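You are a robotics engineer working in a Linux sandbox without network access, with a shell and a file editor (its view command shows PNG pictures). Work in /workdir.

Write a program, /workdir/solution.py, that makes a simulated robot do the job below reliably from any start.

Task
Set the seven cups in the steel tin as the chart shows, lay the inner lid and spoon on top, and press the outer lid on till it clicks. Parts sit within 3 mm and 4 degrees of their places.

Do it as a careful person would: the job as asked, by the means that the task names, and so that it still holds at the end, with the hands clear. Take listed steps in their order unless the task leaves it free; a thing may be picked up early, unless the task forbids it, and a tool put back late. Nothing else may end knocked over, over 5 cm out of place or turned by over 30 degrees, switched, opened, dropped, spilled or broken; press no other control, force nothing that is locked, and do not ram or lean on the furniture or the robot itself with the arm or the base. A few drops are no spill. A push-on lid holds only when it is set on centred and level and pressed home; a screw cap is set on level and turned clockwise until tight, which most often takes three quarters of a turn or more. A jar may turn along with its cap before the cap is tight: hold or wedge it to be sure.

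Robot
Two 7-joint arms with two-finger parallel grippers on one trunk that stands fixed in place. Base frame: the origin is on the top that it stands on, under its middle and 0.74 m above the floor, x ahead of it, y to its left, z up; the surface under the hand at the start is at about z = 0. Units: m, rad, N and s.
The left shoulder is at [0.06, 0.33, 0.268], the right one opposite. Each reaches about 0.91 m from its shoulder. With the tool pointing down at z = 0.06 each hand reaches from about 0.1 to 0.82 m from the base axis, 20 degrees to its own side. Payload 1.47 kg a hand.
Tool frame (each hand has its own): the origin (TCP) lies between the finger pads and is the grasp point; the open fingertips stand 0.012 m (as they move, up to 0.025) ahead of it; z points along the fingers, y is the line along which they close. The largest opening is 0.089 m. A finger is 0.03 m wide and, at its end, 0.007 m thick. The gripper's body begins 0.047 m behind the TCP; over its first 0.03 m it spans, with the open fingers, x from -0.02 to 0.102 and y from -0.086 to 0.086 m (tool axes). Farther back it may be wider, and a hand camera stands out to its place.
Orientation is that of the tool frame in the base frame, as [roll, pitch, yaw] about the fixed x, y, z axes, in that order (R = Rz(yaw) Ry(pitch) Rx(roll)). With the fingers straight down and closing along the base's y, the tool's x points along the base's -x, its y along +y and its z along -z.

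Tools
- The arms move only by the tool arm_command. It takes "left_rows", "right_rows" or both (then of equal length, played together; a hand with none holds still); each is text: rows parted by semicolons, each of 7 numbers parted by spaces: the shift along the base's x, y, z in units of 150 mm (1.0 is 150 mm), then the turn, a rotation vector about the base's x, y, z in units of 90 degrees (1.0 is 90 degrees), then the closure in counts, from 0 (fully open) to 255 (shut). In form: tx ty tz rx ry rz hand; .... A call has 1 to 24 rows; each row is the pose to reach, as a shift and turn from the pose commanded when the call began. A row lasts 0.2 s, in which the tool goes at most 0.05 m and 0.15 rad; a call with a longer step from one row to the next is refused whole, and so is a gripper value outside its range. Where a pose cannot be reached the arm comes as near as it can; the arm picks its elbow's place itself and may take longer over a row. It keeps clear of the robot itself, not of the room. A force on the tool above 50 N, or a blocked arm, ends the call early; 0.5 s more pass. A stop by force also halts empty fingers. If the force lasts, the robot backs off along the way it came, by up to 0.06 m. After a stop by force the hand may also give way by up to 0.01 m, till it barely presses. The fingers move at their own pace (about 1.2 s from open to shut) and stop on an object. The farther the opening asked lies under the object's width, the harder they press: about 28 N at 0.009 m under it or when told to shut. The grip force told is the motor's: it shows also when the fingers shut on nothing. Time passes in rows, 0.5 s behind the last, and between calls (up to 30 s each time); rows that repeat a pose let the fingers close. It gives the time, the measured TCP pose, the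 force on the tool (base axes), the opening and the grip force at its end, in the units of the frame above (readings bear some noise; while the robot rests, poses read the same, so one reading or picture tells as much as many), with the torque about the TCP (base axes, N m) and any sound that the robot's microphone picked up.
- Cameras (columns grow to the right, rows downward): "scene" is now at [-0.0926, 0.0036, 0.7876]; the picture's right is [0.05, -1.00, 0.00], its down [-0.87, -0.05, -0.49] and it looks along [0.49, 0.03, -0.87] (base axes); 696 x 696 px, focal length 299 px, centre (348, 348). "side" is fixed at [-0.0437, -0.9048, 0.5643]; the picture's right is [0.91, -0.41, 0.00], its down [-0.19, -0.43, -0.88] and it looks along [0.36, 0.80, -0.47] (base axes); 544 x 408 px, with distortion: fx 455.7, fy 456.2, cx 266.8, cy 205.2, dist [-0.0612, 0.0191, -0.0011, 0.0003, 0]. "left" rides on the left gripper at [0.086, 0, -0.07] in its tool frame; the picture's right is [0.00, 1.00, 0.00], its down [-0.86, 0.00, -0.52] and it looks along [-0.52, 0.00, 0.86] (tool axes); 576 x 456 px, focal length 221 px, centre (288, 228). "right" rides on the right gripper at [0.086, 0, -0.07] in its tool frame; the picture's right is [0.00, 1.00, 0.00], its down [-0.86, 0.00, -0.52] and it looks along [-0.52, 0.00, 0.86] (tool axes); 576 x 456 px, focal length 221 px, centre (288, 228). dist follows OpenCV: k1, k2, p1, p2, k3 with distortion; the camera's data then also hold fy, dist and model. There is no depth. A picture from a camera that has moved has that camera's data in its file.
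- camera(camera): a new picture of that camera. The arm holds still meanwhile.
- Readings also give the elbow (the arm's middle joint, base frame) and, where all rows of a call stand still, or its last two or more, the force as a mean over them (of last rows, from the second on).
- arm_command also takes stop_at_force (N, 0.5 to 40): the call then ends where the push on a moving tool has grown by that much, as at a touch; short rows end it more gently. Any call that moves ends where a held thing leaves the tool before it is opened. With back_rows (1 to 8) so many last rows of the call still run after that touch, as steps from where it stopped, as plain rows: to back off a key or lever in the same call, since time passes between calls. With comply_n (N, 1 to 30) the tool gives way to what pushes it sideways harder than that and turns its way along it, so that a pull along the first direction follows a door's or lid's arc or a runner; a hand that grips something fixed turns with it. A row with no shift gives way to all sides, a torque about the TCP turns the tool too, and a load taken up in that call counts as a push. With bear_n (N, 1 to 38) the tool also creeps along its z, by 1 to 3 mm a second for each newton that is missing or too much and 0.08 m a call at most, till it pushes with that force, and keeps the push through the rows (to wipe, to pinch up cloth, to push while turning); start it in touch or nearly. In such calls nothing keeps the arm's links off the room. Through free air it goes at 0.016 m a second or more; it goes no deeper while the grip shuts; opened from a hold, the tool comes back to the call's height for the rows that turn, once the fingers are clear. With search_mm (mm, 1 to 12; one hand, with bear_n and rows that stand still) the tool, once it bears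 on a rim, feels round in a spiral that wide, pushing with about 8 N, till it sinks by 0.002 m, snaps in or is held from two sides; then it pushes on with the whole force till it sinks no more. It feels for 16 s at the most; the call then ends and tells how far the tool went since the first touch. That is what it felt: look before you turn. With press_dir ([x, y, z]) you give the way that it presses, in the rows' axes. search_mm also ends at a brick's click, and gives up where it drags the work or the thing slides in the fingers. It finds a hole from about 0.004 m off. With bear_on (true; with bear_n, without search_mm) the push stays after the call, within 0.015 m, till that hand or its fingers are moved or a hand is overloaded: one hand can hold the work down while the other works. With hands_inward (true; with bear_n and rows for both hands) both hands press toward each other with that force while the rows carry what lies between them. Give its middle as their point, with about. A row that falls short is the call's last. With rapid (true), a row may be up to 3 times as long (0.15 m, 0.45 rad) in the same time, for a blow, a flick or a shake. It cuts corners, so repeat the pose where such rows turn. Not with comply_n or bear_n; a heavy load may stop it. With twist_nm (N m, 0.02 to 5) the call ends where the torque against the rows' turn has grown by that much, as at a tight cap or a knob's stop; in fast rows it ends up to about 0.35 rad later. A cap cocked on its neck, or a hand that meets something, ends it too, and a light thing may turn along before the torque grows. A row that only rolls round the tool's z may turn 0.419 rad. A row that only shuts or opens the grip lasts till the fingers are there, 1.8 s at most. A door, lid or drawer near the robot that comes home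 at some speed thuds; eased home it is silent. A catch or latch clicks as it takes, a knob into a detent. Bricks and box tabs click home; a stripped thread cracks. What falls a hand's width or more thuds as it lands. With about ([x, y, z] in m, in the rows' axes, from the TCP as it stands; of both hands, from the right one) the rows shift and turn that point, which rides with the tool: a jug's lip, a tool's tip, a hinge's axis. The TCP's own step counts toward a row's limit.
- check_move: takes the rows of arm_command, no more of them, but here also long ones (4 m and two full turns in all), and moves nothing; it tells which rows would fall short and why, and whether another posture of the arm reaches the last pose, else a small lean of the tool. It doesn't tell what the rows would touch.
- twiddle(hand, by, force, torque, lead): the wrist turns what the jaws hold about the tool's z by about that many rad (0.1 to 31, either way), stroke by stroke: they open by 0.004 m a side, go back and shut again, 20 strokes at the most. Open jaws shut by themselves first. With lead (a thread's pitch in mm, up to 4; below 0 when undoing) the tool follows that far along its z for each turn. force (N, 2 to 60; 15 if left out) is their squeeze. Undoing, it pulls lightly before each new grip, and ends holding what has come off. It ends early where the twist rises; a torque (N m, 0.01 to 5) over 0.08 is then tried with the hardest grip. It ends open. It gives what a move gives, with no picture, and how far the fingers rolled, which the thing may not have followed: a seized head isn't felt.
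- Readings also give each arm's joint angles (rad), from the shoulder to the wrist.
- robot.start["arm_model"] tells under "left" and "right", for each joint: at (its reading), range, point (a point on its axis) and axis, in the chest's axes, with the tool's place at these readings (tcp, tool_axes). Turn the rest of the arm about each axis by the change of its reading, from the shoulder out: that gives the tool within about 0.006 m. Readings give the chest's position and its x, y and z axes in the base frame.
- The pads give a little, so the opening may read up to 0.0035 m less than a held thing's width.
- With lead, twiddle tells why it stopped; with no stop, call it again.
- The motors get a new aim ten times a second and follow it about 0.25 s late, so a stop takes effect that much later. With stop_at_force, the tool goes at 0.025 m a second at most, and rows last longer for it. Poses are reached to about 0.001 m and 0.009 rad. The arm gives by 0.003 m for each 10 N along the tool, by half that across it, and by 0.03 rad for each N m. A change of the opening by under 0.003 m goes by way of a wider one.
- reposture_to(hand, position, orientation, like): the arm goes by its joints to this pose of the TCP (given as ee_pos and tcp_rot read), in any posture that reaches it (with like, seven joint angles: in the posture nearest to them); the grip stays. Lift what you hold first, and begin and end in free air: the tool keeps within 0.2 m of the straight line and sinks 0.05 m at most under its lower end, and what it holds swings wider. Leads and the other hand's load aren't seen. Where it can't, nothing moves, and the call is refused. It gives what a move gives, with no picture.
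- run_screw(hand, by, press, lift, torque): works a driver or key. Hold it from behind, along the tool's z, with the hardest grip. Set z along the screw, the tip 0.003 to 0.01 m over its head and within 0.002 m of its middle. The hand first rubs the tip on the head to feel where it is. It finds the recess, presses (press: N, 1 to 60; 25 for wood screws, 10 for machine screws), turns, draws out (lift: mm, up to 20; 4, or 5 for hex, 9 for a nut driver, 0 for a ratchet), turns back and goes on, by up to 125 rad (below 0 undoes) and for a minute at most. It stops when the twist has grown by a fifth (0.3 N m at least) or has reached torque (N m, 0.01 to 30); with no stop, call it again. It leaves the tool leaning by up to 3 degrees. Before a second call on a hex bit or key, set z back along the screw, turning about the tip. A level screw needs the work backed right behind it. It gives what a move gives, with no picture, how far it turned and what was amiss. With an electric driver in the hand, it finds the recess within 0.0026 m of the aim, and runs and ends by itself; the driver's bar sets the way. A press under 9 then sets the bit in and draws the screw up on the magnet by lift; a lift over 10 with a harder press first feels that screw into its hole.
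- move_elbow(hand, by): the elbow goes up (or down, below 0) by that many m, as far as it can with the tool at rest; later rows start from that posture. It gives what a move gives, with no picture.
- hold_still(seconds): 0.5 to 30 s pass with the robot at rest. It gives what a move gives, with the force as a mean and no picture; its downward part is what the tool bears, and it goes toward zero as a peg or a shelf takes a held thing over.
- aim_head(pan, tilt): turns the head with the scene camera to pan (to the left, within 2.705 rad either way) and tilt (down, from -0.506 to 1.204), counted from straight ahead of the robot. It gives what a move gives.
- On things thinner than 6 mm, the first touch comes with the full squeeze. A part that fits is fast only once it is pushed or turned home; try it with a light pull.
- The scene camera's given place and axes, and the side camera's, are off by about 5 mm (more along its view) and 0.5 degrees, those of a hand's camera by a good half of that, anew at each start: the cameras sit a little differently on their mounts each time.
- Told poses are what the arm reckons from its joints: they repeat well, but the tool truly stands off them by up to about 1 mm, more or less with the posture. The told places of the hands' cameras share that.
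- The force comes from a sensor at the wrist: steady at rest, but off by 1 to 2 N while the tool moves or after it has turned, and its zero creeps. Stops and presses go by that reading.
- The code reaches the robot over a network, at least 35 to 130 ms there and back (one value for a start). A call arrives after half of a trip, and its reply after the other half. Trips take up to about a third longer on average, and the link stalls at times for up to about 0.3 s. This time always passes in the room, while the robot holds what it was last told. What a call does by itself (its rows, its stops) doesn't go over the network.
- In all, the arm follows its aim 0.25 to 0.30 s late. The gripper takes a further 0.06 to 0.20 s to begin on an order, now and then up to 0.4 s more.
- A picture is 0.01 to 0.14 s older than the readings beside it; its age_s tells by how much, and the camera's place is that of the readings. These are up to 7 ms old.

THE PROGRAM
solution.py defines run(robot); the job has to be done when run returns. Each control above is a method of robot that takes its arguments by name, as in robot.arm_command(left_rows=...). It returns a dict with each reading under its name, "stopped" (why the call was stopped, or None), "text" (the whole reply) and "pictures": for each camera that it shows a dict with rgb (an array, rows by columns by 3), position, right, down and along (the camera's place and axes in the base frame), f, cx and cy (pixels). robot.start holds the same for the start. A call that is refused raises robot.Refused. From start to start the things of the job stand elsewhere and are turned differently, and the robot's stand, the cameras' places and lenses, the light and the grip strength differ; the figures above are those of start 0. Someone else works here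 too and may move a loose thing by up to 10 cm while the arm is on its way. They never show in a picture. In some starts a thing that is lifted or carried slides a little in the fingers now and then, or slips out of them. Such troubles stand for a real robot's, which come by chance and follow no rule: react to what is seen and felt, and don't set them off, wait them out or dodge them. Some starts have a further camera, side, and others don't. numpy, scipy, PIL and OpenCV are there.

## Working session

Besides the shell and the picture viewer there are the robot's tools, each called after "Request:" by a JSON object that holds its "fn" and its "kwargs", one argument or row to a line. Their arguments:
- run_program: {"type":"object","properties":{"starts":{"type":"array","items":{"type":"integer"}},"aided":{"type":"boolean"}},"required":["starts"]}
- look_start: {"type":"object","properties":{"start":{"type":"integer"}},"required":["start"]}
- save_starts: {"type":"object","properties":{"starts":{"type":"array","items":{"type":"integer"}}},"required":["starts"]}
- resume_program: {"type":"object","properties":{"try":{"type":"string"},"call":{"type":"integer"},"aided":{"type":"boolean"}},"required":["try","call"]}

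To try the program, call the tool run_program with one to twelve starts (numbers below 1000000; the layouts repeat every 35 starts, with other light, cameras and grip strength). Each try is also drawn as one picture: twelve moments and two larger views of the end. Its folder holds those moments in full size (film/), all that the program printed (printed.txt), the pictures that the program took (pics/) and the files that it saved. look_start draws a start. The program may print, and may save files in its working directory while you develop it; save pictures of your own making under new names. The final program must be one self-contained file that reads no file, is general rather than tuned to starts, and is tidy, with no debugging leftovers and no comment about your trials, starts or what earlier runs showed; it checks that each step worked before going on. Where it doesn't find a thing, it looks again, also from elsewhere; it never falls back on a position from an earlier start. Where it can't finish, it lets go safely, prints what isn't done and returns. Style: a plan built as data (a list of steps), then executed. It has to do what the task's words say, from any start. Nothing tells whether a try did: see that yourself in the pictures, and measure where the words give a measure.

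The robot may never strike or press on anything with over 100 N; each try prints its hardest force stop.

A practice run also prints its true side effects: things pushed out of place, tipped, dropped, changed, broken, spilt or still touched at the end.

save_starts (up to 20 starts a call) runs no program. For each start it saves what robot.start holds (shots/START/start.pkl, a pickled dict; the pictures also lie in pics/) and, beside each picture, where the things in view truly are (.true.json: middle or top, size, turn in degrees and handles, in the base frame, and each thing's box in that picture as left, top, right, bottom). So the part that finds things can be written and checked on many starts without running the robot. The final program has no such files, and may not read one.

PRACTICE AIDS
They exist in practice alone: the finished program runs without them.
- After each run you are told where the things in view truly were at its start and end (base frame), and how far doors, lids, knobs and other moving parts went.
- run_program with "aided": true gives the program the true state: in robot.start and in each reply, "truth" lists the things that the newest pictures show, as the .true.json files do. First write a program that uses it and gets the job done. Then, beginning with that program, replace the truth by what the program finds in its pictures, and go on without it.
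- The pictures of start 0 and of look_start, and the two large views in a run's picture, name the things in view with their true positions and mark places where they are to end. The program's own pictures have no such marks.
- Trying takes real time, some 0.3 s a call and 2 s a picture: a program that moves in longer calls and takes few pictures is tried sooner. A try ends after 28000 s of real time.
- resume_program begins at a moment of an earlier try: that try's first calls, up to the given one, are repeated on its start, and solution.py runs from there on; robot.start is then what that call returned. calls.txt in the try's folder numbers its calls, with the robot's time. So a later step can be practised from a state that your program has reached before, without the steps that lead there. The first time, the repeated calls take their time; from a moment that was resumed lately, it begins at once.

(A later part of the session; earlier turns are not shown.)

```bash
cd /workdir/dev; wc -l src/*.py debug.py; cat src/1_head.py src/2_geom.py
```

```text
   97 src/1_head.py
  227 src/2_geom.py
  374 src/3_vision.py
  113 src/4_rig.py
  167 src/5_scout.py
  376 src/6_job.py
   85 debug.py
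 1439 total
"""Pack the spice tin: seven cups as the chart shows, inner lid, spoon, outer lid.

Lengths are in metres and angles in radians, in the base frame. A pose of a hand
is (x, y, z, yaw, lean): yaw is the direction in which its camera sticks out, and
a positive lean tips the wrist that way, so that the fingers always close level.
"""
from collections import Counter
from contextlib import suppress
from dataclasses import dataclass, replace
from itertools import islice, product

import cv2
import numpy as np
from scipy.ndimage import gaussian_filter1d, maximum_filter, maximum_filter1d, median_filter
from scipy.optimize import least_squares, linear_sum_assignment
from scipy.spatial import Delaunay
from scipy.spatial.transform import Rotation


# ---------------------------------------------------------------- the kit

@dataclass(frozen=True)
class Shape:
    radius: float         # of the whole outline
    edge: float           # radius of the circle by which a camera finds it
    rim: float            # height of that circle above the part's foot
    top: float            # height of the whole part
    width: float = 0.0    # between the fingers
    hold: float = 0.0     # height of the TCP above the foot while it is held


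CUP = Shape(radius=0.0285, edge=0.0284, rim=0.0355, top=0.036, width=0.057, hold=0.038)
SPICES = ("turmeric", "chili", "coriander", "mustard", "cardamom", "cumin", "salt")
SHAPES = {
    "tin": Shape(radius=0.0925, edge=0.0915, rim=0.0623, top=0.063),
    "inner lid": Shape(radius=0.0875, edge=0.0878, rim=0.0056, top=0.019, width=0.0215, hold=0.0323),
    "outer lid": Shape(radius=0.097, edge=0.0935, rim=0.0126, top=0.035, width=0.030, hold=0.0394),
    "spoon": Shape(radius=0.0135, edge=0.0135, rim=0.013, top=0.013, width=0.027, hold=0.028),
    **dict.fromkeys(SPICES, CUP),
    "salt": replace(CUP, rim=0.0363),   # against white, only the very top of the rim shows
}
BRIM_HOLD = 0.0496      # a cup that goes in next to others is held by its brim
SPOON_LENGTH = 0.0585   # from the middle of the bowl to the end of the handle
RING = 0.0595           # from the middle of the tin to the middle of an outer cup
BOARD_LEAN = np.radians(30)


@dataclass
class Step:
    part: str
    offset: tuple         # its place from the tin's middle: up and left on the chart
    height: float         # of its foot in that place
    hold: float           # height of the TCP above its foot
    gap: float = 0.004    # how far above that place the first touch may come


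@dataclass
class Load:
    """A part in the fingers."""
    part: str
    hold: float           # height of the TCP above its foot
    grasp: np.ndarray = None    # its foot in the tool frame
    turn: float = 0.0     # from the hand's yaw to the spoon's handle


@dataclass
class Stand:
    """Something that stands at the back: a board, a carton or the wall."""
    foot: np.ndarray      # middle of its front edge on the table
    back: float           # direction from the front to the back
    length: float
    height: float
    lean: float = 0.0


@dataclass
class Move:
    """A way to carry a part. picks and puts list (cost, pose), the best first."""
    hand: str
    hold: float
    picks: list
    puts: list
    spot: np.ndarray = None     # a stop on the table, where the part cannot go straight to its place
    then: "Move" = None         # the move that goes on from there

    @property
    def cost(self):
        return sum(ways[0][0] for ways in (self.picks, self.puts) if ways) + (self.then.cost + 1 if self.then else 0)


class Setback(Exception):
    """A step has not worked as it should."""


class Blocked(Setback):
    """The arm could not go where it was meant to."""


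# ---------------------------------------------------------------- arm geometry

BASES = {"left": np.array([0.06, 0.33]), "right": np.array([0.06, -0.33])}
OTHER = {"left": "right", "right": "left"}
SHOULDER_Z, UPPER_ARM, FOREARM, WRIST_OFFSET, HAND = 0.268, 0.2977, 0.3512, 0.076, 0.247
WIDE_OPEN = 0.0888
HOVER_Z = 0.14          # of an empty hand on its way
CARRY_Z = 0.079         # of a held part's foot on its way


def wrap(angle):
    return (angle + np.pi) % (2 * np.pi) - np.pi


def unit(angle):
    return np.stack([np.cos(angle), np.sin(angle)], -1)


def lifted(xy, z):
    return np.insert(xy, 2, z, axis=-1)


def tool_axes(poses):
    yaw, lean = poses[..., 3], poses[..., 4]
    c, s, cl, sl = np.cos(yaw), np.sin(yaw), np.cos(lean), np.sin(lean)
    rows = [[c * cl, s, -c * sl], [s * cl, -c, -s * sl], [-sl, 0 * c, -cl]]
    return np.stack([np.stack(row, -1) for row in rows], -2)


def at_height(poses, z):
    result = poses.copy()
    result[..., 2] = z
    return result


def to_polar(hand, poses):
    """(reach, bearing, z, roll, lean) about the arm's own base."""
    x, y = np.moveaxis(poses[..., :2] - BASES[hand], -1, 0)
    bearing = np.arctan2(y, x)
    roll = wrap(poses[..., 3] - bearing)
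    return np.stack([np.hypot(x, y), bearing, poses[..., 2], roll, poses[..., 4]], -1)


def from_polar(hand, polar):
    reach, bearing, z, roll, lean = np.moveaxis(np.asarray(polar, float), -1, 0)
    x, y = np.moveaxis(BASES[hand] + reach[..., None] * unit(bearing), -1, 0)
    return np.stack([x, y, z, bearing + roll, lean], -1)


def line(start, goal, pace):
    """Poses on the straight way to the goal, pace apart at most."""
    change = np.r_[goal[:3] - start[:3], wrap(goal[3:] - start[3:])]
    rows = max(np.linalg.norm(change[:3]) / pace, np.linalg.norm(change[3:]) / 0.1)
    return start + change * np.linspace(0, 1, int(rows) + 2)[1:, None]


def sweep(hand, stations):
    """Poses on the way round the arm's base through these polar stations."""
    legs = []
    for a, b in zip(stations, stations[1:]):
        d = b - a
        rows = max(np.linalg.norm([d[0], d[1] * max(a[0], b[0]), d[2]]) / 0.035,
                   np.hypot(d[1] + d[3], d[4]) / 0.125)
        legs.append(a + d * np.linspace(0, 1, int(rows) + 2)[1:, None])
    return from_polar(hand, np.vstack(legs))


def wrist_place(hand, poses):
    """Reach, bearing and height of the wrist from the shoulder."""
    wrist = poses[..., :3] - HAND * tool_axes(poses)[..., 2] - np.r_[BASES[hand], SHOULDER_Z]
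    x, y, z = np.moveaxis(wrist, -1, 0)
    return np.hypot(x, y), np.arctan2(y, x), z


def in_reach(hand, poses):
    reach, _, z = wrist_place(hand, poses)
    return (reach > 0.222) & (np.hypot(reach - WRIST_OFFSET, z) < 0.637)


def arm_angles(hand, poses):
    """Bearing, upper arm's lean and elbow's bend, with the elbow straight up."""
    reach, bearing, z = wrist_place(hand, poses)
    span = np.clip(np.hypot(reach - WRIST_OFFSET, z), 0.06, 0.648)
    at_shoulder = np.arccos((UPPER_ARM**2 + span**2 - FOREARM**2) / (2 * UPPER_ARM * span))
    bend = np.arccos((span**2 - UPPER_ARM**2 - FOREARM**2) / (2 * UPPER_ARM * FOREARM))
    return bearing, np.arctan2(reach - WRIST_OFFSET, z) - at_shoulder, bend


def easy_posture(hand, pose):
    """Joint angles without any twist in the arm, for an upright hand."""
    bearing, lean, bend = arm_angles(hand, pose)
    shoulder, elbow = lean - 0.177, bend + 0.4
    sign = -1 if hand == "left" else 1
    return np.array([sign * bearing, shoulder, 0, elbow, 0, np.pi - shoulder - elbow,
                     sign * wrap(bearing - pose[3])])


def hand_balls(opening):
    """Balls (x, y, z, radius) in the tool frame that cover the hand and the wrist."""
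    half = opening / 2
    balls = [(0.092, 0, -0.08, 0.024), (0.06, 0, -0.105, 0.012), (-0.045, 0, -0.1, 0.028),
             (0, 0, -0.17, 0.045), (0, 0, -0.24, 0.055)]
    for side in (-1, 1):
        balls += [(x, side * (half + 0.0035), z, 0.005)
                  for x, z in product((-0.011, 0, 0.011), (0.017, 0.003))]
        balls += [(0, side * (half + out), z, radius) for out, z, radius in (
            (0.008, 0.002, 0.007), (0.008, -0.02, 0.013), (0.022, -0.036, 0.012), (0.035, -0.055, 0.013))]
        balls += [(0, side * 0.028, -0.075, 0.032), (0, side * 0.02, -0.12, 0.04)]
    return np.array(balls)


def hand_at(poses, opening):
    """Middles and radii of those balls for a hand at these poses."""
    balls = hand_balls(opening)
    return poses[..., None, :3] + balls[:, :3] @ np.swapaxes(tool_axes(poses), -1, -2), balls[:, 3]


def grip_poses(part, foot, hold, yaws, lean):
    """Poses that hold an upright part; a leaning hand turns about the ends of its pads."""
    poses = np.array([(*foot, yaw, lean) for yaw in yaws])
    poses[:, 2] += hold - 0.018 + (0 if part in SPICES else 0.014 * abs(np.sin(lean)))
    poses[:, :3] -= 0.018 * tool_axes(poses)[..., 2]
    return poses


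def room_for(part):
    return SPOON_LENGTH if part == "spoon" else SHAPES[part].radius


class Table:
    """What is known to stand on the table, and how near a hand comes to it."""

    def __init__(self):
        self.feet = {}          # part -> middle of its foot (the spoon's: of its bowl)
        self.doubts = {}        # part -> how far off that may be
        self.spoon_yaw = 0.0    # from the bowl to the handle
        self.stands = []
        self.used = list(BASES.values())    # all places at which something has stood

    def put(self, part, foot, doubt, yaw=None):
        self.feet[part], self.doubts[part] = foot, doubt
        self.used.append(foot[:2])
        if part == "spoon" and yaw is not None:
            self.spoon_yaw = yaw

    def taken(self, part, foot):
        """Whether another part is known to stand where this one would."""
        return any(np.linalg.norm((foot - there)[:2]) < 0.6 * (SHAPES[part].radius + SHAPES[other].radius)
                   for other, there in self.feet.items() if other != part)

    def drums(self, but):
        """(x, y, inner radius, outer radius, top) of everything that is round."""
        drums = [(0, 0, -1, 0.058, 0.13), (-0.09, 0, -1, 0.06, 0.9)]
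        for base in BASES.values():
            drums += [(*base, -1, 0.064, 0.02), (*base, -1, 0.052, 0.33), (*base - (0.075, 0), -1, 0.03, 0.05)]
        for part, (x, y, z) in self.feet.items():
            shape = SHAPES[part]
            if part in but:
                continue
            drums.append((x, y, shape.radius - 0.002 if part == "tin" else -1, shape.radius, z + shape.rim))
            if part == "spoon":
                drums += [(*((x, y) + along * unit(self.spoon_yaw)), -1, 0.009, z + shape.top)
                          for along in (0.02, 0.035, 0.05)]
            elif shape.top > shape.rim:
                drums.append((x, y, -1, shape.width / 2, z + shape.top))
        return drums

    def distance(self, points, but=()):
        xy, z = points[..., :2], points[..., 2]
        least = np.full(z.shape, np.inf)
        for x, y, inner, outer, top in self.drums(but):
            radius = np.hypot(xy[..., 0] - x, xy[..., 1] - y)
            least = np.minimum(least, np.maximum(np.maximum(radius - outer, inner - radius), z - top))
        for stand in self.stands:
            behind = (xy - stand.foot) @ unit(stand.back)
            beside = np.abs((xy - stand.foot) @ unit(stand.back + np.pi / 2)) - stand.length / 2
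            before = z * np.sin(stand.lean) - behind * np.cos(stand.lean)
            least = np.minimum(least, np.maximum(np.maximum(before, beside), z - stand.height))
        return least

    def clearance(self, hand, poses, opening, but=(), load=None):
        """For each pose, the least gap round the hand, the elbow and a load."""
        points, radii = hand_at(poses, opening)
        gap = (self.distance(points, but) - radii).min(-1)
        bearing, lean, _ = arm_angles(hand, poses)
        elbow = np.concatenate([BASES[hand] + UPPER_ARM * np.sin(lean)[..., None] * unit(bearing),
                                SHOULDER_Z + UPPER_ARM * np.cos(lean)[..., None]], -1)
        gap = np.minimum(gap, self.distance(elbow, but) - 0.075)
        if load:
            ring = lifted(room_for(load.part) * unit(np.arange(16) * np.pi / 8), -load.hold)
            gap = np.minimum(gap, self.distance(poses[..., None, :3] + ring, but).min(-1))
        return gap

    def clear_paths(self, hand, start, goal, opening, load=None):
        """Paths that keep off everything, the shortest first."""
        def gaps(poses):
            return self.clearance(hand, poses, opening, [load.part] if load else [], load)

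        def detour(via):
            (reach, _), bearing, lift = via
            place = BASES[hand] + reach * unit(bearing)
            return np.linalg.norm(place - start[:2]) + np.linalg.norm(place - goal[:2]) + 3 * lift

        a, b = to_polar(hand, start), to_polar(hand, goal)
        reaches = ((0.25, 0), (0.33, 0), (0.42, 0), a[[0, 4]], b[[0, 4]])
        ways = [[a, b]]
        for (reach, lean), bearing, lift in sorted(product(reaches, np.arange(-1.5, 1.6, 0.3), (0, 0.08)), key=detour):
            z = max(a[2], b[2]) + lift
            turning = [np.array([reach, bearing, z, end[3], lean]) for end in (a, b)]
            ways.append([a, at_height(a, z), *turning, at_height(b, z), b] if lift else [a, *turning, b])
        needed = min(0.009, gaps(np.array([start, goal])).min() - 0.003)
        for path in (sweep(hand, way) for way in ways):
            if in_reach(hand, path[2:]).all() and gaps(path).min() > needed:
                yield path

    def free_spots(self, part, near):
        """Places between the things on the table with room for the part, the nearest first."""
        grid = np.array(list(product(np.arange(0, 0.7, 0.025), np.arange(-0.7, 0.7, 0.025), [-0.05])))
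        grid = grid[Delaunay(self.used).find_simplex(grid[:, :2]) >= 0]
        shunned = [((0, 0), 0.18), *((base, 0.24) for base in BASES.values())]
        shunned += [(self.feet["tin"][:2], 0.1)] if "tin" in self.feet else []
        for middle, least in shunned:
            grid = grid[np.linalg.norm(grid[:, :2] - middle, axis=1) > least]
        spots = grid[self.distance(grid, [part]) > room_for(part) + 0.025] * [1, 1, 0]
        return sorted(spots, key=lambda spot: np.linalg.norm(spot[:2] - near[:2]))
```

```bash
cd /workdir/dev; cat src/3_vision.py
```

```text
# ---------------------------------------------------------------- seeing

GRID = 0.0025
TABLE = np.stack(np.meshgrid(np.arange(-0.3, 1.0, GRID), np.arange(-0.9, 0.9, GRID), indexing="ij"), -1)
RIM_WIDTH = 0.0015
MOUNT_SPREAD = np.repeat([0.003, 0.005], 3)
# Logarithms of a colour over the mat's: the mean, red less green, green less blue.
SPICE_TINTS = {"turmeric": (-0.04, 0.69, 1.1), "chili": (-0.36, 1.3, 0.32), "coriander": (0.23, 0.53, 0.44),
               "mustard": (-0.77, 0.48, 0.03), "cardamom": (0.04, 0.21, 0.63), "cumin": (-0.22, 0.67, 0.34),
               "salt": (0.78, 0.37, 0.04)}
CHART_TINTS = {"turmeric": (0.13, 0.70, 1.1), "chili": (-0.18, 1.3, 0.18), "coriander": (0.49, 0.53, 0.42),
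               "mustard": (-0.51, 0.53, 0.04), "cardamom": (0.23, 0.22, 0.68), "cumin": (-0.05, 0.70, 0.39),
               "salt": (0.82, 0.39, 0.03)}


def disc(middle, inner, outer):
    """Points on a level ring."""
    return middle + lifted(np.linspace(inner, outer, 8)[:, None, None] * unit(np.arange(24) * np.pi / 12), 0)


class View:
    """A picture and its camera. The mount shifts and turns the camera in its own axes."""

    def __init__(self, picture, mount, robot_balls):
        self.picture = picture
        self.centre = np.array([picture["cx"], picture["cy"]]) - 0.5
        self.set_mount(mount)
        self.rgb = picture["rgb"].astype(np.float32)
        self.open = self.not_behind(*robot_balls)
        red, green, blue = np.moveaxis(cv2.GaussianBlur(self.rgb, (0, 0), 0.7), -1, 0)
        redness = 2 * red / (green + blue + 1)
        cool = (green > 28) & (blue > 0.75 * green) & (self.open > 0)
        usual = np.median(np.append(redness[cool & (redness < 0.8)], 0.65))
        self.mat = (cool & (redness < 1.28 * usual)).astype(np.float32)
        self.mat_colour = np.array(cv2.mean(self.rgb, self.mat.astype(np.uint8))[:3])

    def set_mount(self, mount):
        axes = np.array([self.picture[name] for name in ("right", "down", "along")]).T
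        self.position = self.picture["position"] + axes @ mount[:3]
        self.axes = axes @ Rotation.from_rotvec(mount[3:]).as_matrix()

    def rays(self, pixels):
        return lifted((pixels - self.centre) / self.picture["f"], 1) @ self.axes.T

    def points(self, pixels, z):
        """Where the rays through these pixels come to the height z."""
        rays = self.rays(pixels)
        return self.position + rays * (z - self.position[2]) / rays[..., 2:]

    def pixels(self, points):
        local = (points - self.position) @ self.axes
        return self.centre + self.picture["f"] * local[..., :2] / np.maximum(local[..., 2:], 1e-3)

    def pixel_size(self, point):
        return np.linalg.norm(point - self.position) / self.picture["f"]

    def doubt(self, point):
        """How far off a thing may be that is found there."""
        return 0.02 * np.linalg.norm(point - self.position)

    def not_behind(self, middles, radii):
        """1 at the pixels that look past these balls, and not too flatly at the table."""
        height, width = self.rgb.shape[:2]
        rays = self.rays(np.stack(np.meshgrid(np.arange(1.5, width, 4), np.arange(1.5, height, 4)), -1))
        rays /= np.linalg.norm(rays, axis=-1, keepdims=True)
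        middles = middles - self.position
        tangents = (middles**2).sum(1) - radii**2
        hidden = (rays @ middles[tangents > 0.001].T > np.sqrt(tangents[tangents > 0.001])).any(-1)
        free = (~hidden & (rays[..., 2] < -0.42)).astype(np.float32)
        return cv2.resize(free, (width, height), interpolation=cv2.INTER_NEAREST)

    def sample(self, image, points, outside=cv2.BORDER_CONSTANT):
        """The image at a table (rows by columns) of points."""
        pixels = np.clip(self.pixels(points), -9, 9999).astype(np.float32)
        return cv2.remap(image, pixels, None, cv2.INTER_LINEAR, borderMode=outside)

    def from_above(self, z):
        """Where on the table's grid the view is open, and where it shows mat, for things at the height z."""
        return np.moveaxis(self.sample(np.dstack([self.open, self.mat]), lifted(TABLE, z)), -1, 0)

    def tints(self, points):
        red, green, blue = np.moveaxis(np.log((self.sample(self.rgb, points) + 10) / (self.mat_colour + 10)), -1, 0)
        return np.stack([(red + green + blue) / 3, np.minimum(red - green, 1.3), np.minimum(green - blue, 1.1)], -1)

    def shows_mat_at(self, middle, radius):
        return self.sample(self.mat, disc(middle, 0.002, radius)).mean() > 0.5


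# -- finding the parts anywhere in a view

@dataclass
class Sighting:
    part: str
    foot: np.ndarray
    score: float
    yaw: float = 0.0


def band_mean(image, inner, outer):
    n = int(outer / GRID) + 1
    radii = np.hypot(*np.mgrid[-n:n + 1, -n:n + 1]) * GRID
    band = ((radii >= inner) & (radii < outer)).astype(np.float32)
    return cv2.filter2D(image, -1, band / band.sum(), borderType=cv2.BORDER_CONSTANT)


def find_discs(view, shape):
    """(score, middle) of the round things of this shape that have mat around them."""
    seen, mat = view.from_above(shape.rim)
    score, r = 1, shape.edge
    for inner, outer, wanted in ((0, r - 0.008, seen - mat), (r - 0.008, r - 0.002, seen - mat),
                                 (r + 0.003, r + 0.008, mat)):
        share = band_mean(seen, inner, outer)
        score = score * band_mean(wanted, inner, outer) / np.maximum(share, 0.65)
    score = cv2.GaussianBlur(score, (0, 0), 0.7)
    peaks = (score > 0.6) & (score == maximum_filter(score, int(2 * r / GRID)))
    return [(value, lifted(xy, shape.rim)) for value, xy in zip(score[peaks], TABLE[peaks])]


def spice_misfit(tints, usual):
    """How far each tint is from each spice's usual one."""
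    return np.linalg.norm((tints[..., None, :] - [usual[spice] for spice in SPICES]) * (0.5, 1, 1), axis=-1)


def cup_spice(view, middle):
    """The spice whose colour shows there, or None."""
    misfits = spice_misfit(np.median(view.tints(disc(middle, 0.003, 0.015)), axis=(0, 1)), SPICE_TINTS)
    return SPICES[misfits.argmin()] if misfits.min() < 0.33 else None


def has_black_knob(view, middle):
    """Whether the disc that shows there is plain steel with the outer lid's knob on it."""
    lid = SHAPES["outer lid"]
    middle = view.points(view.pixels(middle), lid.rim)
    knob = view.tints(disc(lifted(middle[:2], lid.top), 0.002, 0.024))
    around = view.tints(disc(middle, 0.04, 0.075))
    plain = np.percentile(around[..., 2], 85) < 0.3
    return plain and np.percentile(knob[..., 0], 15) < np.median(around[..., 0]) - 0.42


def find_spoon(view, z):
    """Sightings of yellow things of the spoon's size that lie at the height z."""
    red, green, blue = np.moveaxis(view.sample(view.rgb * view.open[..., None], lifted(TABLE, z + 0.009)), -1, 0)
    brass = (red > 1.6 * blue + 5) & (green > 1.25 * blue) & (red > green)
    brass = cv2.morphologyEx(brass.astype(np.uint8), cv2.MORPH_CLOSE, np.ones((3, 3)))
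    _, labels, stats, _ = cv2.connectedComponentsWithStats(brass)
    for label in np.flatnonzero(np.abs(stats[:, cv2.CC_STAT_AREA] * GRID**2 - 0.0011) < 0.0006):
        xy = TABLE[labels == label]
        axis = np.linalg.svd(xy - xy.mean(0), full_matrices=False)[2][0]
        axis *= np.sign((((xy - xy.mean(0)) @ axis)**3).sum())
        along = (xy - xy.mean(0)) @ axis
        bowl = lifted(xy.mean(0) + axis * (along.min() + 0.012), z + 0.009)
        on_mat = view.sample(view.mat, disc(bowl, 0.02, 0.028)).mean() > 0.4
        yellow = np.median(view.tints(disc(bowl, 0.002, 0.009))[..., 2]) > 0.7
        if 0.057 < np.ptp(along) < 0.088 and yellow and (on_mat or z > 0):
            yield Sighting("spoon", lifted(bowl[:2], z), 1, np.arctan2(axis[1], axis[0]))


def find_parts(view):
    """Sightings of all the parts that stand on the mat, the surest first."""
    sightings = list(find_spoon(view, 0))
    sightings += [Sighting(cup_spice(view, middle), middle * (1, 1, 0), score)
                  for score, middle in find_discs(view, CUP)]
    for part in ("tin", "inner lid", "outer lid"):
        sightings += [Sighting(part, middle * (1, 1, 0), score) for score, middle in find_discs(view, SHAPES[part])
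                      if view.sample(view.open, disc(middle, 0, 0.015)).all()
                      and has_black_knob(view, middle) == (part == "outer lid")]
    return sorted((sighting for sighting in sightings if sighting.part), key=lambda sighting: -sighting.score)


def find_in_tin(view, part, tin, z):
    """Sightings of a part that has come to lie in the tin with its foot at the height z."""
    if part == "spoon":
        return [spoon for spoon in find_spoon(view, z) if np.linalg.norm((spoon.foot - tin)[:2]) < 0.09]
    if part not in SPICES:
        return [Sighting(part, lifted(tin[:2], z), 1)] if part == "inner lid" else []
    feet = lifted(TABLE[np.linalg.norm(TABLE - tin[:2], axis=-1) < 0.064], z)
    marks = disc(np.array([0, 0, CUP.rim]), 0.008, 0.024).reshape(-1, 3)
    misfits = spice_misfit(view.tints(feet[:, None] + marks), SPICE_TINTS)[..., SPICES.index(part)]
    return [Sighting(part, feet[np.minimum(misfits, 0.4).mean(1).argmin()], 1)]


# -- the back of the table

def bare_mat(views):
    """The places on the table at which any of the views looks steeply at the mat."""
    bare = np.zeros(TABLE.shape[:2], bool)
    for view in views:
        steep = np.linalg.norm(TABLE - view.position[:2], axis=-1) < 1.5 * view.position[2]
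        bare |= steep & (view.from_above(0)[1] > 0.5)
    bare = cv2.morphologyEx(bare.astype(np.uint8), cv2.MORPH_OPEN, np.ones((3, 3)))
    _, labels, stats, _ = cv2.connectedComponentsWithStats(bare)
    return TABLE[(bare > 0) & (stats[labels, cv2.CC_STAT_AREA] * GRID**2 > 0.01)]


def stand_on(a, b, views, bare):
    """The upright carton or the leaning board whose front edge shows from a to b."""
    back, half = np.arctan2(a[0] - b[0], b[1] - a[1]), np.linalg.norm(b - a) / 2
    face = lifted(np.linspace(a, b, 15)[None] + 0.012 * unit(back), 0.025)
    tints = np.vstack([view.tints(face)[view.sample(view.open, face) > 0.99] for view in views])
    if ((tints[:, 1] > 0.45) & (tints[:, 2] > 0.27)).sum() > 0.4 * len(tints):
        return Stand((a + b) / 2, back, 2 * half + 0.02, 0.275)
    # Mat shows behind a board's ends, so the edge may go on till there is mat right behind it.
    axes = unit(np.array([back, back + np.pi / 2]))
    behind, beside = axes @ (bare - (a + b) / 2).T
    beside = beside[np.abs(behind - 0.025) < 0.005]
    left, right = (max(side[side > 0].min(initial=half + 0.06), half) + 0.02 for side in (beside, -beside))
    return Stand((a + b) / 2 + (left - right) / 2 * axes[1], back, left + right, 0.275, BOARD_LEAN)


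def find_stands(views):
    """The direction to the table's back, and what stands where the mat is seen to end there."""
    bare = bare_mat(views)
    _, (length, width), angle = cv2.minAreaRect(np.float32(bare * 1000))
    up = wrap(2 * np.radians(angle) + np.pi * (length > width)) / 2
    axes = unit(np.array([up, up + np.pi / 2]))
    backs, lefts = axes @ bare.T
    wall, columns = np.percentile(backs, 99.8), np.arange(-1.4, 1.4, 0.005)
    ends = np.full(len(columns), -np.inf)
    np.maximum.at(ends, np.searchsorted(columns, lefts), backs)
    ends = median_filter(np.where(ends > wall - 0.28, ends, wall - 0.2), 27) - 0.01
    corners = cv2.approxPolyDP(np.float32(np.c_[ends, columns] * 1000), 6, False)[:, 0] / 1000 @ axes
    edges = [(a, b) for a, b in zip(corners, corners[1:]) if (b - a) @ axes[1] > 0.8 * np.linalg.norm(b - a)]
    return up, [Stand(wall * axes[0], up, 5, 5), *(stand_on(a, b, views, bare) for a, b in edges)]


def chart_readings(view, stand):
    """(misfit, spices) for each place along a leaning stand at which the chart might be."""
    left = lifted(unit(stand.back + np.pi / 2), 0)
    slope = lifted(np.sin(stand.lean) * unit(stand.back), np.cos(stand.lean))
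    discs = np.vstack([(0, 0), 0.083 * unit(np.arange(6) * np.pi / 3)]) + (0.138, 0)
    marks = (discs[:, None] + 0.021 * unit(np.arange(16) * np.pi / 8)) @ np.array([slope, left])
    for along in np.arange(-stand.length / 2, stand.length / 2, 0.01):
        points = lifted(stand.foot, 0) + along * left + marks
        shown = view.sample(view.open, points).min(1) > 0.5
        if shown.sum() >= 6:
            misfits = np.ones((7, 7)) * 0.3
            misfits[shown] = np.median(spice_misfit(view.tints(points)[shown], CHART_TINTS), axis=1)
            rows, spices = linear_sum_assignment(misfits)
            yield np.sqrt((misfits[rows, spices]**2).mean()), [SPICES[k] for k in spices]


def read_chart(views, stands):
    """The spices on the chart: the middle one, then the ring anticlockwise from the top; or None."""
    readings = [reading for view, stand in product(views, stands) if stand.lean
                for reading in chart_readings(view, stand)]
    misfit, spices = min(readings, default=(1, None))
    return spices if misfit < 0.2 else None


# -- measuring a part whose place is roughly known

@dataclass
class Rim:
    middle: np.ndarray
    radius: float
    share: float            # of the circle in view that shows as an edge
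    pixels: np.ndarray


def salt_on_mat(part, middle):
    return part == "salt" and middle[2] < CUP.rim + 0.002


def rim_edges(view, middle, radii, angles, part):
    """How strongly each radius at each angle looks like the outer edge of a steel rim."""
    fan = unit(angles[:, None] + np.linspace(-0.025, 0.025, 5)).reshape(-1, 2)
    strip = view.sample(view.rgb, middle + lifted(radii[:, None, None] * fan, 0), cv2.BORDER_REPLICATE)
    strip = strip.reshape(len(radii), len(angles), -1, 3).mean(2)
    step = radii[1] - radii[0]
    per_pixel = view.pixel_size(middle) / step
    slope = gaussian_filter1d(strip, 0.6 * per_pixel, axis=0, order=1, mode="nearest") * per_pixel
    edges = np.clip(-slope[..., 0], 0, None)        # the red falls from the rim outward
    if salt_on_mat(part, middle):                   # and it falls more than the green
        edges = np.clip(slope[..., 1] - 2 * slope[..., 0], 0, None)
    elif part in SPICES and part != "salt":         # the blue rises from the spice to the rim
        edges += np.clip(np.roll(slope[..., 2], round(RIM_WIDTH / step), axis=0), 0, None)
    elif part == "outer lid":                       # its lip shows on the camera's side
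        x, y, _ = view.position - middle
        edges[:, np.cos(angles - np.arctan2(y, x)) > 0.77] = 0
    return edges


def find_rim(view, part, guess, radius, reach, stretch):
    """The level circle within reach of the guess whose radius is off by stretch at most."""
    angles, step = np.linspace(0, 2 * np.pi, 96, endpoint=False), 0.00025
    rays, span = unit(angles), 1.5 * reach + stretch + 0.003
    radii = np.arange(max(radius - span, 0.004), radius + span, step)
    edges = rim_edges(view, guess, radii, angles, part)
    votes = maximum_filter1d(edges / (edges + 10), 3, axis=0)
    if part not in SPICES or salt_on_mat(part, guess):  # the outermost edge has the mat beside it
        beside = (radii + 3 * view.pixel_size(guess))[:, None, None] * rays
        votes *= 0.4 + view.sample(view.mat, guess + lifted(beside, 0))
    shifts = np.array(list(product(np.arange(-reach, reach + 1e-6, 0.00075), repeat=2)))
    sizes = radius + np.arange(-stretch, stretch + 1e-6, 0.0005)
    along = shifts @ rays.T
    ends = along + np.sqrt(np.clip(sizes[:, None, None]**2 - (shifts**2).sum(1)[:, None] + along**2, 0, None))
    rows = np.clip(((ends - radii[0]) / step).round().astype(int), 0, len(radii) - 1)
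    size, shift = np.unravel_index(votes[rows, np.arange(len(rays))].sum(-1).argmax(), rows.shape[:2])
    circle = np.r_[guess[:2] + shifts[shift], sizes[size]]

    def errors(circle):
        return np.r_[np.linalg.norm(points - circle[:2], axis=1) - circle[2], 0.3 * (circle[2] - radius)] * 1000

    for window in (0.0016, 0.001):
        radii = circle[2] + np.arange(-40, 41) * 0.0001
        near = np.abs(radii - circle[2]) < window
        edges = rim_edges(view, lifted(circle[:2], guess[2]), radii, angles, part)[near]
        peaks = edges.argmax(0)
        good = (edges.max(0) > 4) & (peaks > 0) & (peaks < len(edges) - 1)
        points = circle[:2] + (radii[near][peaks, None] * rays)[good]
        circle = least_squares(errors, circle, loss="cauchy", f_scale=0.3, x_scale=0.001).x
    points = points[np.abs(errors(circle)[:-1]) < 0.6]
    middle = lifted(circle[:2], guess[2])
    in_view = view.sample(view.open, middle + lifted(circle[2] * rays[None], 0)).sum()
    return Rim(middle, circle[2], len(points) / max(in_view, len(rays) / 2), view.pixels(lifted(points, guess[2])))


def find_knob(view, guess):
    """(foot, share of the outline that shows) of the inner lid, by the flat top of its knob."""
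    grey = cv2.GaussianBlur(view.rgb.mean(2), (0, 0), 0.6)
    slopes = np.hypot(*np.gradient(grey))
    feet = guess + lifted(np.array(list(product(np.arange(-0.015, 0.015, 0.0005), repeat=2))), 0)
    rays, top = unit(np.arange(32) * np.pi / 16), SHAPES["inner lid"].top
    flat, *outline = (view.sample(slopes, feet[:, None] + lifted(radius * rays, top))
                      for radius in (0.007, 0.0098, 0.0106))
    votes = np.tanh((np.maximum(*outline) - flat) / 4)
    best = votes.sum(1).argmax()
    return feet[best], (votes[best] > 0.3).mean()


def spoon_outline(towards):
    """Points (along, across, z) on the spoon's outline and their outward normals, seen from that direction."""
    angles = np.array([a for a in np.arange(0.5, 5.9, 0.15) if np.cos(a - towards) < 0.2])
    outline = [(*0.0135 * unit(a), 0.013, *unit(a)) for a in angles]
    outline += [(x, side * (0.0028 + 0.05 * x), 0.0157 - 0.233 * x, 0, side)
                for x, side in product(np.arange(0.022, 0.058, 0.003), (-1, 1))]
    outline += [(SPOON_LENGTH, y, 0.002, 1, 0) for y in np.linspace(-0.004, 0.004, 8)]
    return np.array(outline)[:, :3], lifted(np.array(outline)[:, 3:], 0)


def fit_spoon(view, foot, yaw, height_known):
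    """(foot, yaw, share of the outline that shows) of the spoon near this guess."""
    yellow = view.rgb @ np.float32([0.5, 0.5, -1])
    sight = (view.position - foot) / (view.position - foot)[2]
    points, normals = spoon_outline(np.arctan2(sight[1], sight[0]) - yaw)
    steps = np.arange(-3, 4)
    tries = np.array(list(product(steps, steps, steps, [0] if height_known else steps[1:-1])))
    for size in (0.003, 0.0015, 0.0008, 0.0004, 0.0002):
        feet = foot + size * (lifted(tries[:, :2], 0) + 1.2 * tries[:, 3:] * sight)
        yaws = yaw + size * tries[:, 2] / 0.04
        turns = Rotation.from_euler("z", yaws[:, None]).as_matrix().swapaxes(1, 2)
        inside, outside = (view.sample(yellow, feet[:, None] + (points + side * max(size, 0.0009) * normals) @ turns)
                           for side in (-1, 1))
        votes = np.tanh((inside - outside) / 60)
        best = votes.sum(1).argmax()
        foot, yaw = feet[best], yaws[best]
    return foot, yaw, (votes[best] > 0.2).mean()


def fit_mount(views, rims):
    """The camera's mount that puts the tin's rim, seen from all round, on one circle; its middle; the misfit."""
    def errors(x):
        misses = [x[:6] / MOUNT_SPREAD]
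        for view, rim in zip(views, rims):
            view.set_mount(x[:6])
            points = view.points(rim.pixels, rim.middle[2])[:, :2]
            misses.append((np.linalg.norm(points - x[6:], axis=1) - SHAPES["tin"].edge) / 0.0008)
        return np.concatenate(misses)

    start = np.r_[np.zeros(6), np.mean([rim.middle[:2] for rim in rims], 0)]
    x = least_squares(errors, start, loss="soft_l1", x_scale=0.001).x
    return x[:6], x[6:], np.abs(errors(x)).mean()
```

```bash
cd /workdir/dev; cat src/4_rig.py src/5_scout.py
```

```text
# ---------------------------------------------------------------- the robot

class Rig:
    """The arms and cameras, commanded in poses."""

    def __init__(self, robot):
        self.robot = robot
        self.state = robot.start
        self.opening = dict.fromkeys(BASES, WIDE_OPEN)
        self.mounts = dict.fromkeys(("scene", *BASES), np.zeros(6))

    def call(self, control, **arguments):
        try:
            self.state = control(**arguments)
        except self.robot.Refused as refusal:
            raise Blocked(str(refusal)) from None

    def frame(self, hand):
        axes = Rotation.from_euler("xyz", self.state[f"{hand}_tcp_rot"]).as_matrix()
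        return np.array(self.state[f"{hand}_ee_pos"]), axes

    def pose(self, hand):
        position, axes = self.frame(hand)
        return np.r_[position, np.arctan2(axes[0, 1], -axes[1, 1]), np.arcsin(-axes[2, 0])]

    def width(self, hand):
        return self.state[f"{hand}_gripper_width"]

    def rows(self, hand, path):
        position, axes = self.frame(hand)
        turns = Rotation.from_matrix(tool_axes(path) @ axes.T).as_rotvec()
        for k in range(1, len(turns)):
            if np.linalg.norm(turns[k] - turns[k - 1]) > np.pi:
                turns[k] *= 1 - 2 * np.pi / np.linalg.norm(turns[k])
        closure = round(255 * (1 - self.opening[hand] / WIDE_OPEN))
        rows = np.c_[(path[:, :3] - position) / 0.15, turns / (np.pi / 2)]
        text = "; ".join(" ".join(f"{v:.5f}" for v in row) + f" {closure}" for row in rows)
        return {f"{hand}_rows": text}

    def can_follow(self, hand, path, then=None):
        rows = path[np.unique(np.linspace(0, len(path) - 1, 22).round().astype(int))]
        if then is not None:
            rows = np.vstack([rows, then, path[-1]])
        try:
            return "fall short" not in self.robot.check_move(**self.rows(hand, rows))["text"]
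        except self.robot.Refused:
            return False

    def command(self, hand, path, **options):
        """Play the path; give the reason if it was stopped."""
        for first in range(0, len(path), 24):
            self.call(self.robot.arm_command, **self.rows(hand, path[first:first + 24]), **options)
            if self.state["stopped"] or self.miss(hand, path[:first + 24][-1]) > 0.02:
                break
        return self.state["stopped"]

    def miss(self, hand, pose):
        return np.linalg.norm(self.pose(hand)[:3] - pose[:3])

    def follow(self, hand, path):
        stopped = self.command(hand, path)
        if not stopped and 0.005 < self.miss(hand, path[-1]) < 0.02:
            stopped = self.command(hand, line(self.pose(hand), path[-1], 0.01))
        if stopped:
            raise Setback(stopped)
        if self.miss(hand, path[-1]) > 0.005:
            raise Blocked(f"the {hand} hand fell short")

    def move(self, hand, goal, pace=0.025):
        self.follow(hand, line(self.pose(hand), goal, pace))

    def feel(self, hand, goal):
        """Go slowly towards the goal; tell whether a touch ended the move."""
        touched = bool(self.command(hand, line(self.pose(hand), goal, 0.003), stop_at_force=3))
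        if not touched and self.miss(hand, goal) > 0.005:
            raise Blocked(f"the {hand} hand fell short")
        return touched

    def stay(self, hand, rows=1, **options):
        still = f"0 0 0 0 0 0 {round(255 * (1 - self.opening[hand] / WIDE_OPEN))}"
        self.call(self.robot.arm_command, **{f"{hand}_rows": "; ".join([still] * rows)}, **options)

    def set_opening(self, hand, opening):
        self.opening[hand] = opening
        self.stay(hand)

    def untwist(self, hand, pose):
        """Go to a nearby pose by the joints, into the easy posture."""
        orientation = Rotation.from_matrix(tool_axes(pose)).as_euler("xyz")
        self.call(self.robot.reposture_to, hand=hand, position=pose[:3].tolist(),
                  orientation=orientation.tolist(), like=easy_posture(hand, pose).tolist())

    def balls(self):
        """Middles and radii of balls that cover the robot, to tell what it hides from a camera."""
        links = [((0, 0, 0.03), (0, 0, 0.1), 0.05), ((0.035, 0, 0.12), (-0.09, 0, 0.3), 0.035)]
        hands = []
        for hand, base in BASES.items():
            position, axes = self.frame(hand)
            joints = [lifted(base, SHOULDER_Z), self.state[f"{hand}_elbow"], position - HAND * axes[:, 2]]
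            plugs = lifted(base - (0.085, 0), 0.03)
            links += [(lifted(base, 0.03), plugs, 0.03), (lifted(base, 0.04), joints[0], 0.055),
                      (*joints[:2], 0.07), (*joints[1:], 0.07)]
            hands.append(hand_at(self.pose(hand), self.width(hand)))
        arms = [(np.linspace(a, b, 12), np.full(12, radius)) for a, b, radius in links]
        return [np.concatenate(parts) for parts in zip(*arms, *hands)]

    def view(self, reply, camera):
        return View(reply["pictures"][camera], self.mounts[camera], self.balls())

    def look(self, camera):
        self.call(self.robot.hold_still, seconds=0.5)
        return self.view(self.robot.camera(camera=camera), camera)


# ---------------------------------------------------------------- getting about and looking

PARKING = {"left": ((0.46, 1.3, 0.24), (0.46, 1.9, 0.24), (0.3, 1.9, 0.24), (0.26, 0, 0.36), (0.26, -0.35, 0.36)),
           "right": ((0.46, -2.0, 0.24), (0.34, -2.0, 0.24), (0.3, -1.2, 0.24), (0.26, 0, 0.36), (0.26, 0.35, 0.36))}
LOOKOUTS = [(hand, (reach, bearing * (1 if hand == "right" else -1), 0.25, roll, 0))
            for reach, roll in ((0.3, 0), (0.45, 0), (0.3, 1.6)) for hand in ("right", "left")
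            for bearing in (-0.5, 0.3, 1.1, 1.8, -1.3)]


class Scout:
    """Moves the hands through free air and keeps track of what stands where."""

    def __init__(self, robot):
        self.rig = Rig(robot)
        self.table = Table()
        self.hand = "right"     # the working hand
        self.parked = set()
        self.load = None
        self.packed = set()     # the parts that are in their places
        self.up = 0.0           # direction in the tin that is up on the chart
        self.chart = None
        self.overviews = []

    def route(self, hand, goal, then=None):
        """A clear way to the goal that the arm can follow (and on to then), or None."""
        opening = self.rig.opening[hand] or self.rig.width(hand)
        paths = self.table.clear_paths(hand, self.rig.pose(hand), goal, opening, self.load)
        return next((path for path in islice(paths, 3) if self.rig.can_follow(hand, path, then)), None)

    def travel(self, hand, goal):
        path = self.route(hand, goal)
        if path is None:
            raise Blocked(f"no clear way for the {hand} hand")
        self.parked.discard(hand)
        self.rig.follow(hand, path)

    def visit(self, hand, polar):
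        """Go to this polar pose if there is ample room; tell whether the hand is there."""
        goal = from_polar(hand, polar)
        try:
            if self.table.clearance(hand, goal, WIDE_OPEN) > 0.025:
                self.travel(hand, goal)
                return True
        except Blocked:
            pass
        return False

    def park(self, hand):
        if hand in self.parked:
            return
        if not any(self.visit(hand, (*place, 0, 0)) for place in PARKING[hand]):
            raise Setback(f"no room to park the {hand} hand")
        self.rig.untwist(hand, self.rig.pose(hand))
        self.parked.add(hand)

    def work_with(self, hand):
        self.park(OTHER[hand])
        self.hand = hand

    def rise(self, z):
        pose = self.rig.pose(self.hand)
        if pose[2] < z:
            self.rig.move(self.hand, at_height(pose, z), 0.015)

    def note(self, view):
        """Take in where the loose parts stand in this view, and which have gone."""
        table = self.table
        loose = set(SHAPES) - self.packed - {self.load and self.load.part}
        for part in loose & set(table.feet):
            shape, foot = SHAPES[part], table.feet[part]
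            if view.doubt(foot) < shape.edge and view.shows_mat_at(foot + (0, 0, shape.rim), shape.edge):
                del table.feet[part]
        for sighting in find_parts(view):
            part, foot, doubt = sighting.part, sighting.foot, view.doubt(sighting.foot)
            if part in loose and not table.taken(part, foot):
                loose.remove(part)
                if (part not in table.feet or doubt < table.doubts[part]
                        or np.linalg.norm(foot - table.feet[part]) > 2 * doubt):
                    table.put(part, foot, doubt, sighting.yaw)

    def measure(self, view, part):
        """Make the part's place exact from a near view. It is forgotten if it does not show there."""
        foot, yaw, shows = self.table.feet.pop(part, None), None, False
        if foot is not None and part == "spoon":
            foot, yaw, share = fit_spoon(view, foot, self.table.spoon_yaw, height_known=True)
            shows = share > 0.7
        elif foot is not None and part == "inner lid" and foot[2] > 0:
            foot, share = find_knob(view, foot)
            shows = share > 0.88
        elif foot is not None:
            shape = SHAPES[part]
            rim = find_rim(view, part, foot + (0, 0, shape.rim), shape.edge, 0.009, 0.001)
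            foot = rim.middle - (0, 0, shape.rim)
            shows = rim.share > 0.4 and (part not in SPICES or cup_spice(view, rim.middle) == part)
        if not shows:
            raise Setback(f"the {part} does not show where it should")
        self.table.put(part, foot, 0.001, yaw)

    def overview(self, view):
        """Take in a wide view: the parts, what stands at the back, and the chart."""
        self.note(view)
        if self.chart is None or len(self.overviews) < 8:
            self.overviews.append(view)
            self.up, self.table.stands = find_stands(self.overviews)
            self.chart = read_chart(self.overviews, self.table.stands)

    def search(self, found):
        """Look from ever other places till found() holds; tell whether it does."""
        for hand, polar in LOOKOUTS:
            if found():
                return True
            self.work_with(hand)
            if self.visit(hand, polar):
                self.overview(self.rig.look(hand))
                self.overview(self.rig.look("scene"))
        return found()

    def draw_in(self):
        """Bring both hands up and back, and the arms into their easy postures."""
        for hand in BASES:
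            polar = to_polar(hand, self.rig.pose(hand))
            polar[[0, 2]] = min(polar[0], 0.32), 0.3
            self.rig.move(hand, from_polar(hand, polar))
        for hand in BASES:
            bearing = to_polar(hand, self.rig.pose(hand))[1]
            self.rig.untwist(hand, from_polar(hand, [0.3, bearing, 0.3, 0, 0]))

    def calibrate(self, hand):
        """Find how the hand's camera sits, by turning the hand above the tin; tell whether that worked."""
        tin = SHAPES["tin"]
        self.work_with(hand)
        reach, bearing, *_ = to_polar(hand, np.r_[self.table.feet["tin"], 0, 0])
        views = [self.rig.look(hand) for roll in (-2.1, -0.7, 0.7, 2.1)
                 if self.visit(hand, (np.clip(reach, 0.235, 0.68), bearing, HOVER_Z + 0.01, roll, 0))]
        for view in views:
            self.note(view)
        if len(views) < 2 or "tin" not in self.table.feet:
            return False
        middle = self.table.feet["tin"][:2]
        for reach, stretch in ((0.016, 0.005), (0.004, 0.002)):
            rims = [find_rim(view, "tin", lifted(middle, tin.rim), tin.edge, reach, stretch) for view in views]
            mount, middle, misfit = fit_mount(views, rims)
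        if min(rim.share for rim in rims) < 0.5 or misfit > 0.4:
            return False
        self.rig.mounts[hand] = mount
        self.table.put("tin", lifted(middle, 0), 0.001)
        return True

    def survey(self):
        """Find all the parts, read the chart and calibrate the hands' cameras."""
        self.overviews = [self.rig.view(self.rig.robot.start, camera) for camera in BASES]
        self.overview(self.rig.view(self.rig.robot.start, "scene"))
        self.draw_in()
        self.overview(self.rig.look("scene"))
        for hand in BASES:
            self.park(hand)
            self.overview(self.rig.look(hand))
        self.overview(self.rig.look("scene"))
        for hand in BASES:
            if not any(self.search(lambda: "tin" in self.table.feet) and self.calibrate(hand) for _ in range(3)):
                raise Setback(f"the {hand} camera could not be checked against the tin")
        self.overview(self.rig.look("scene"))
        if not self.search(lambda: self.chart and len(self.table.feet) == len(SHAPES)):
            missing = set(SHAPES) - set(self.table.feet) or ["chart"]
            raise Setback("not found: " + ", ".join(missing))
```

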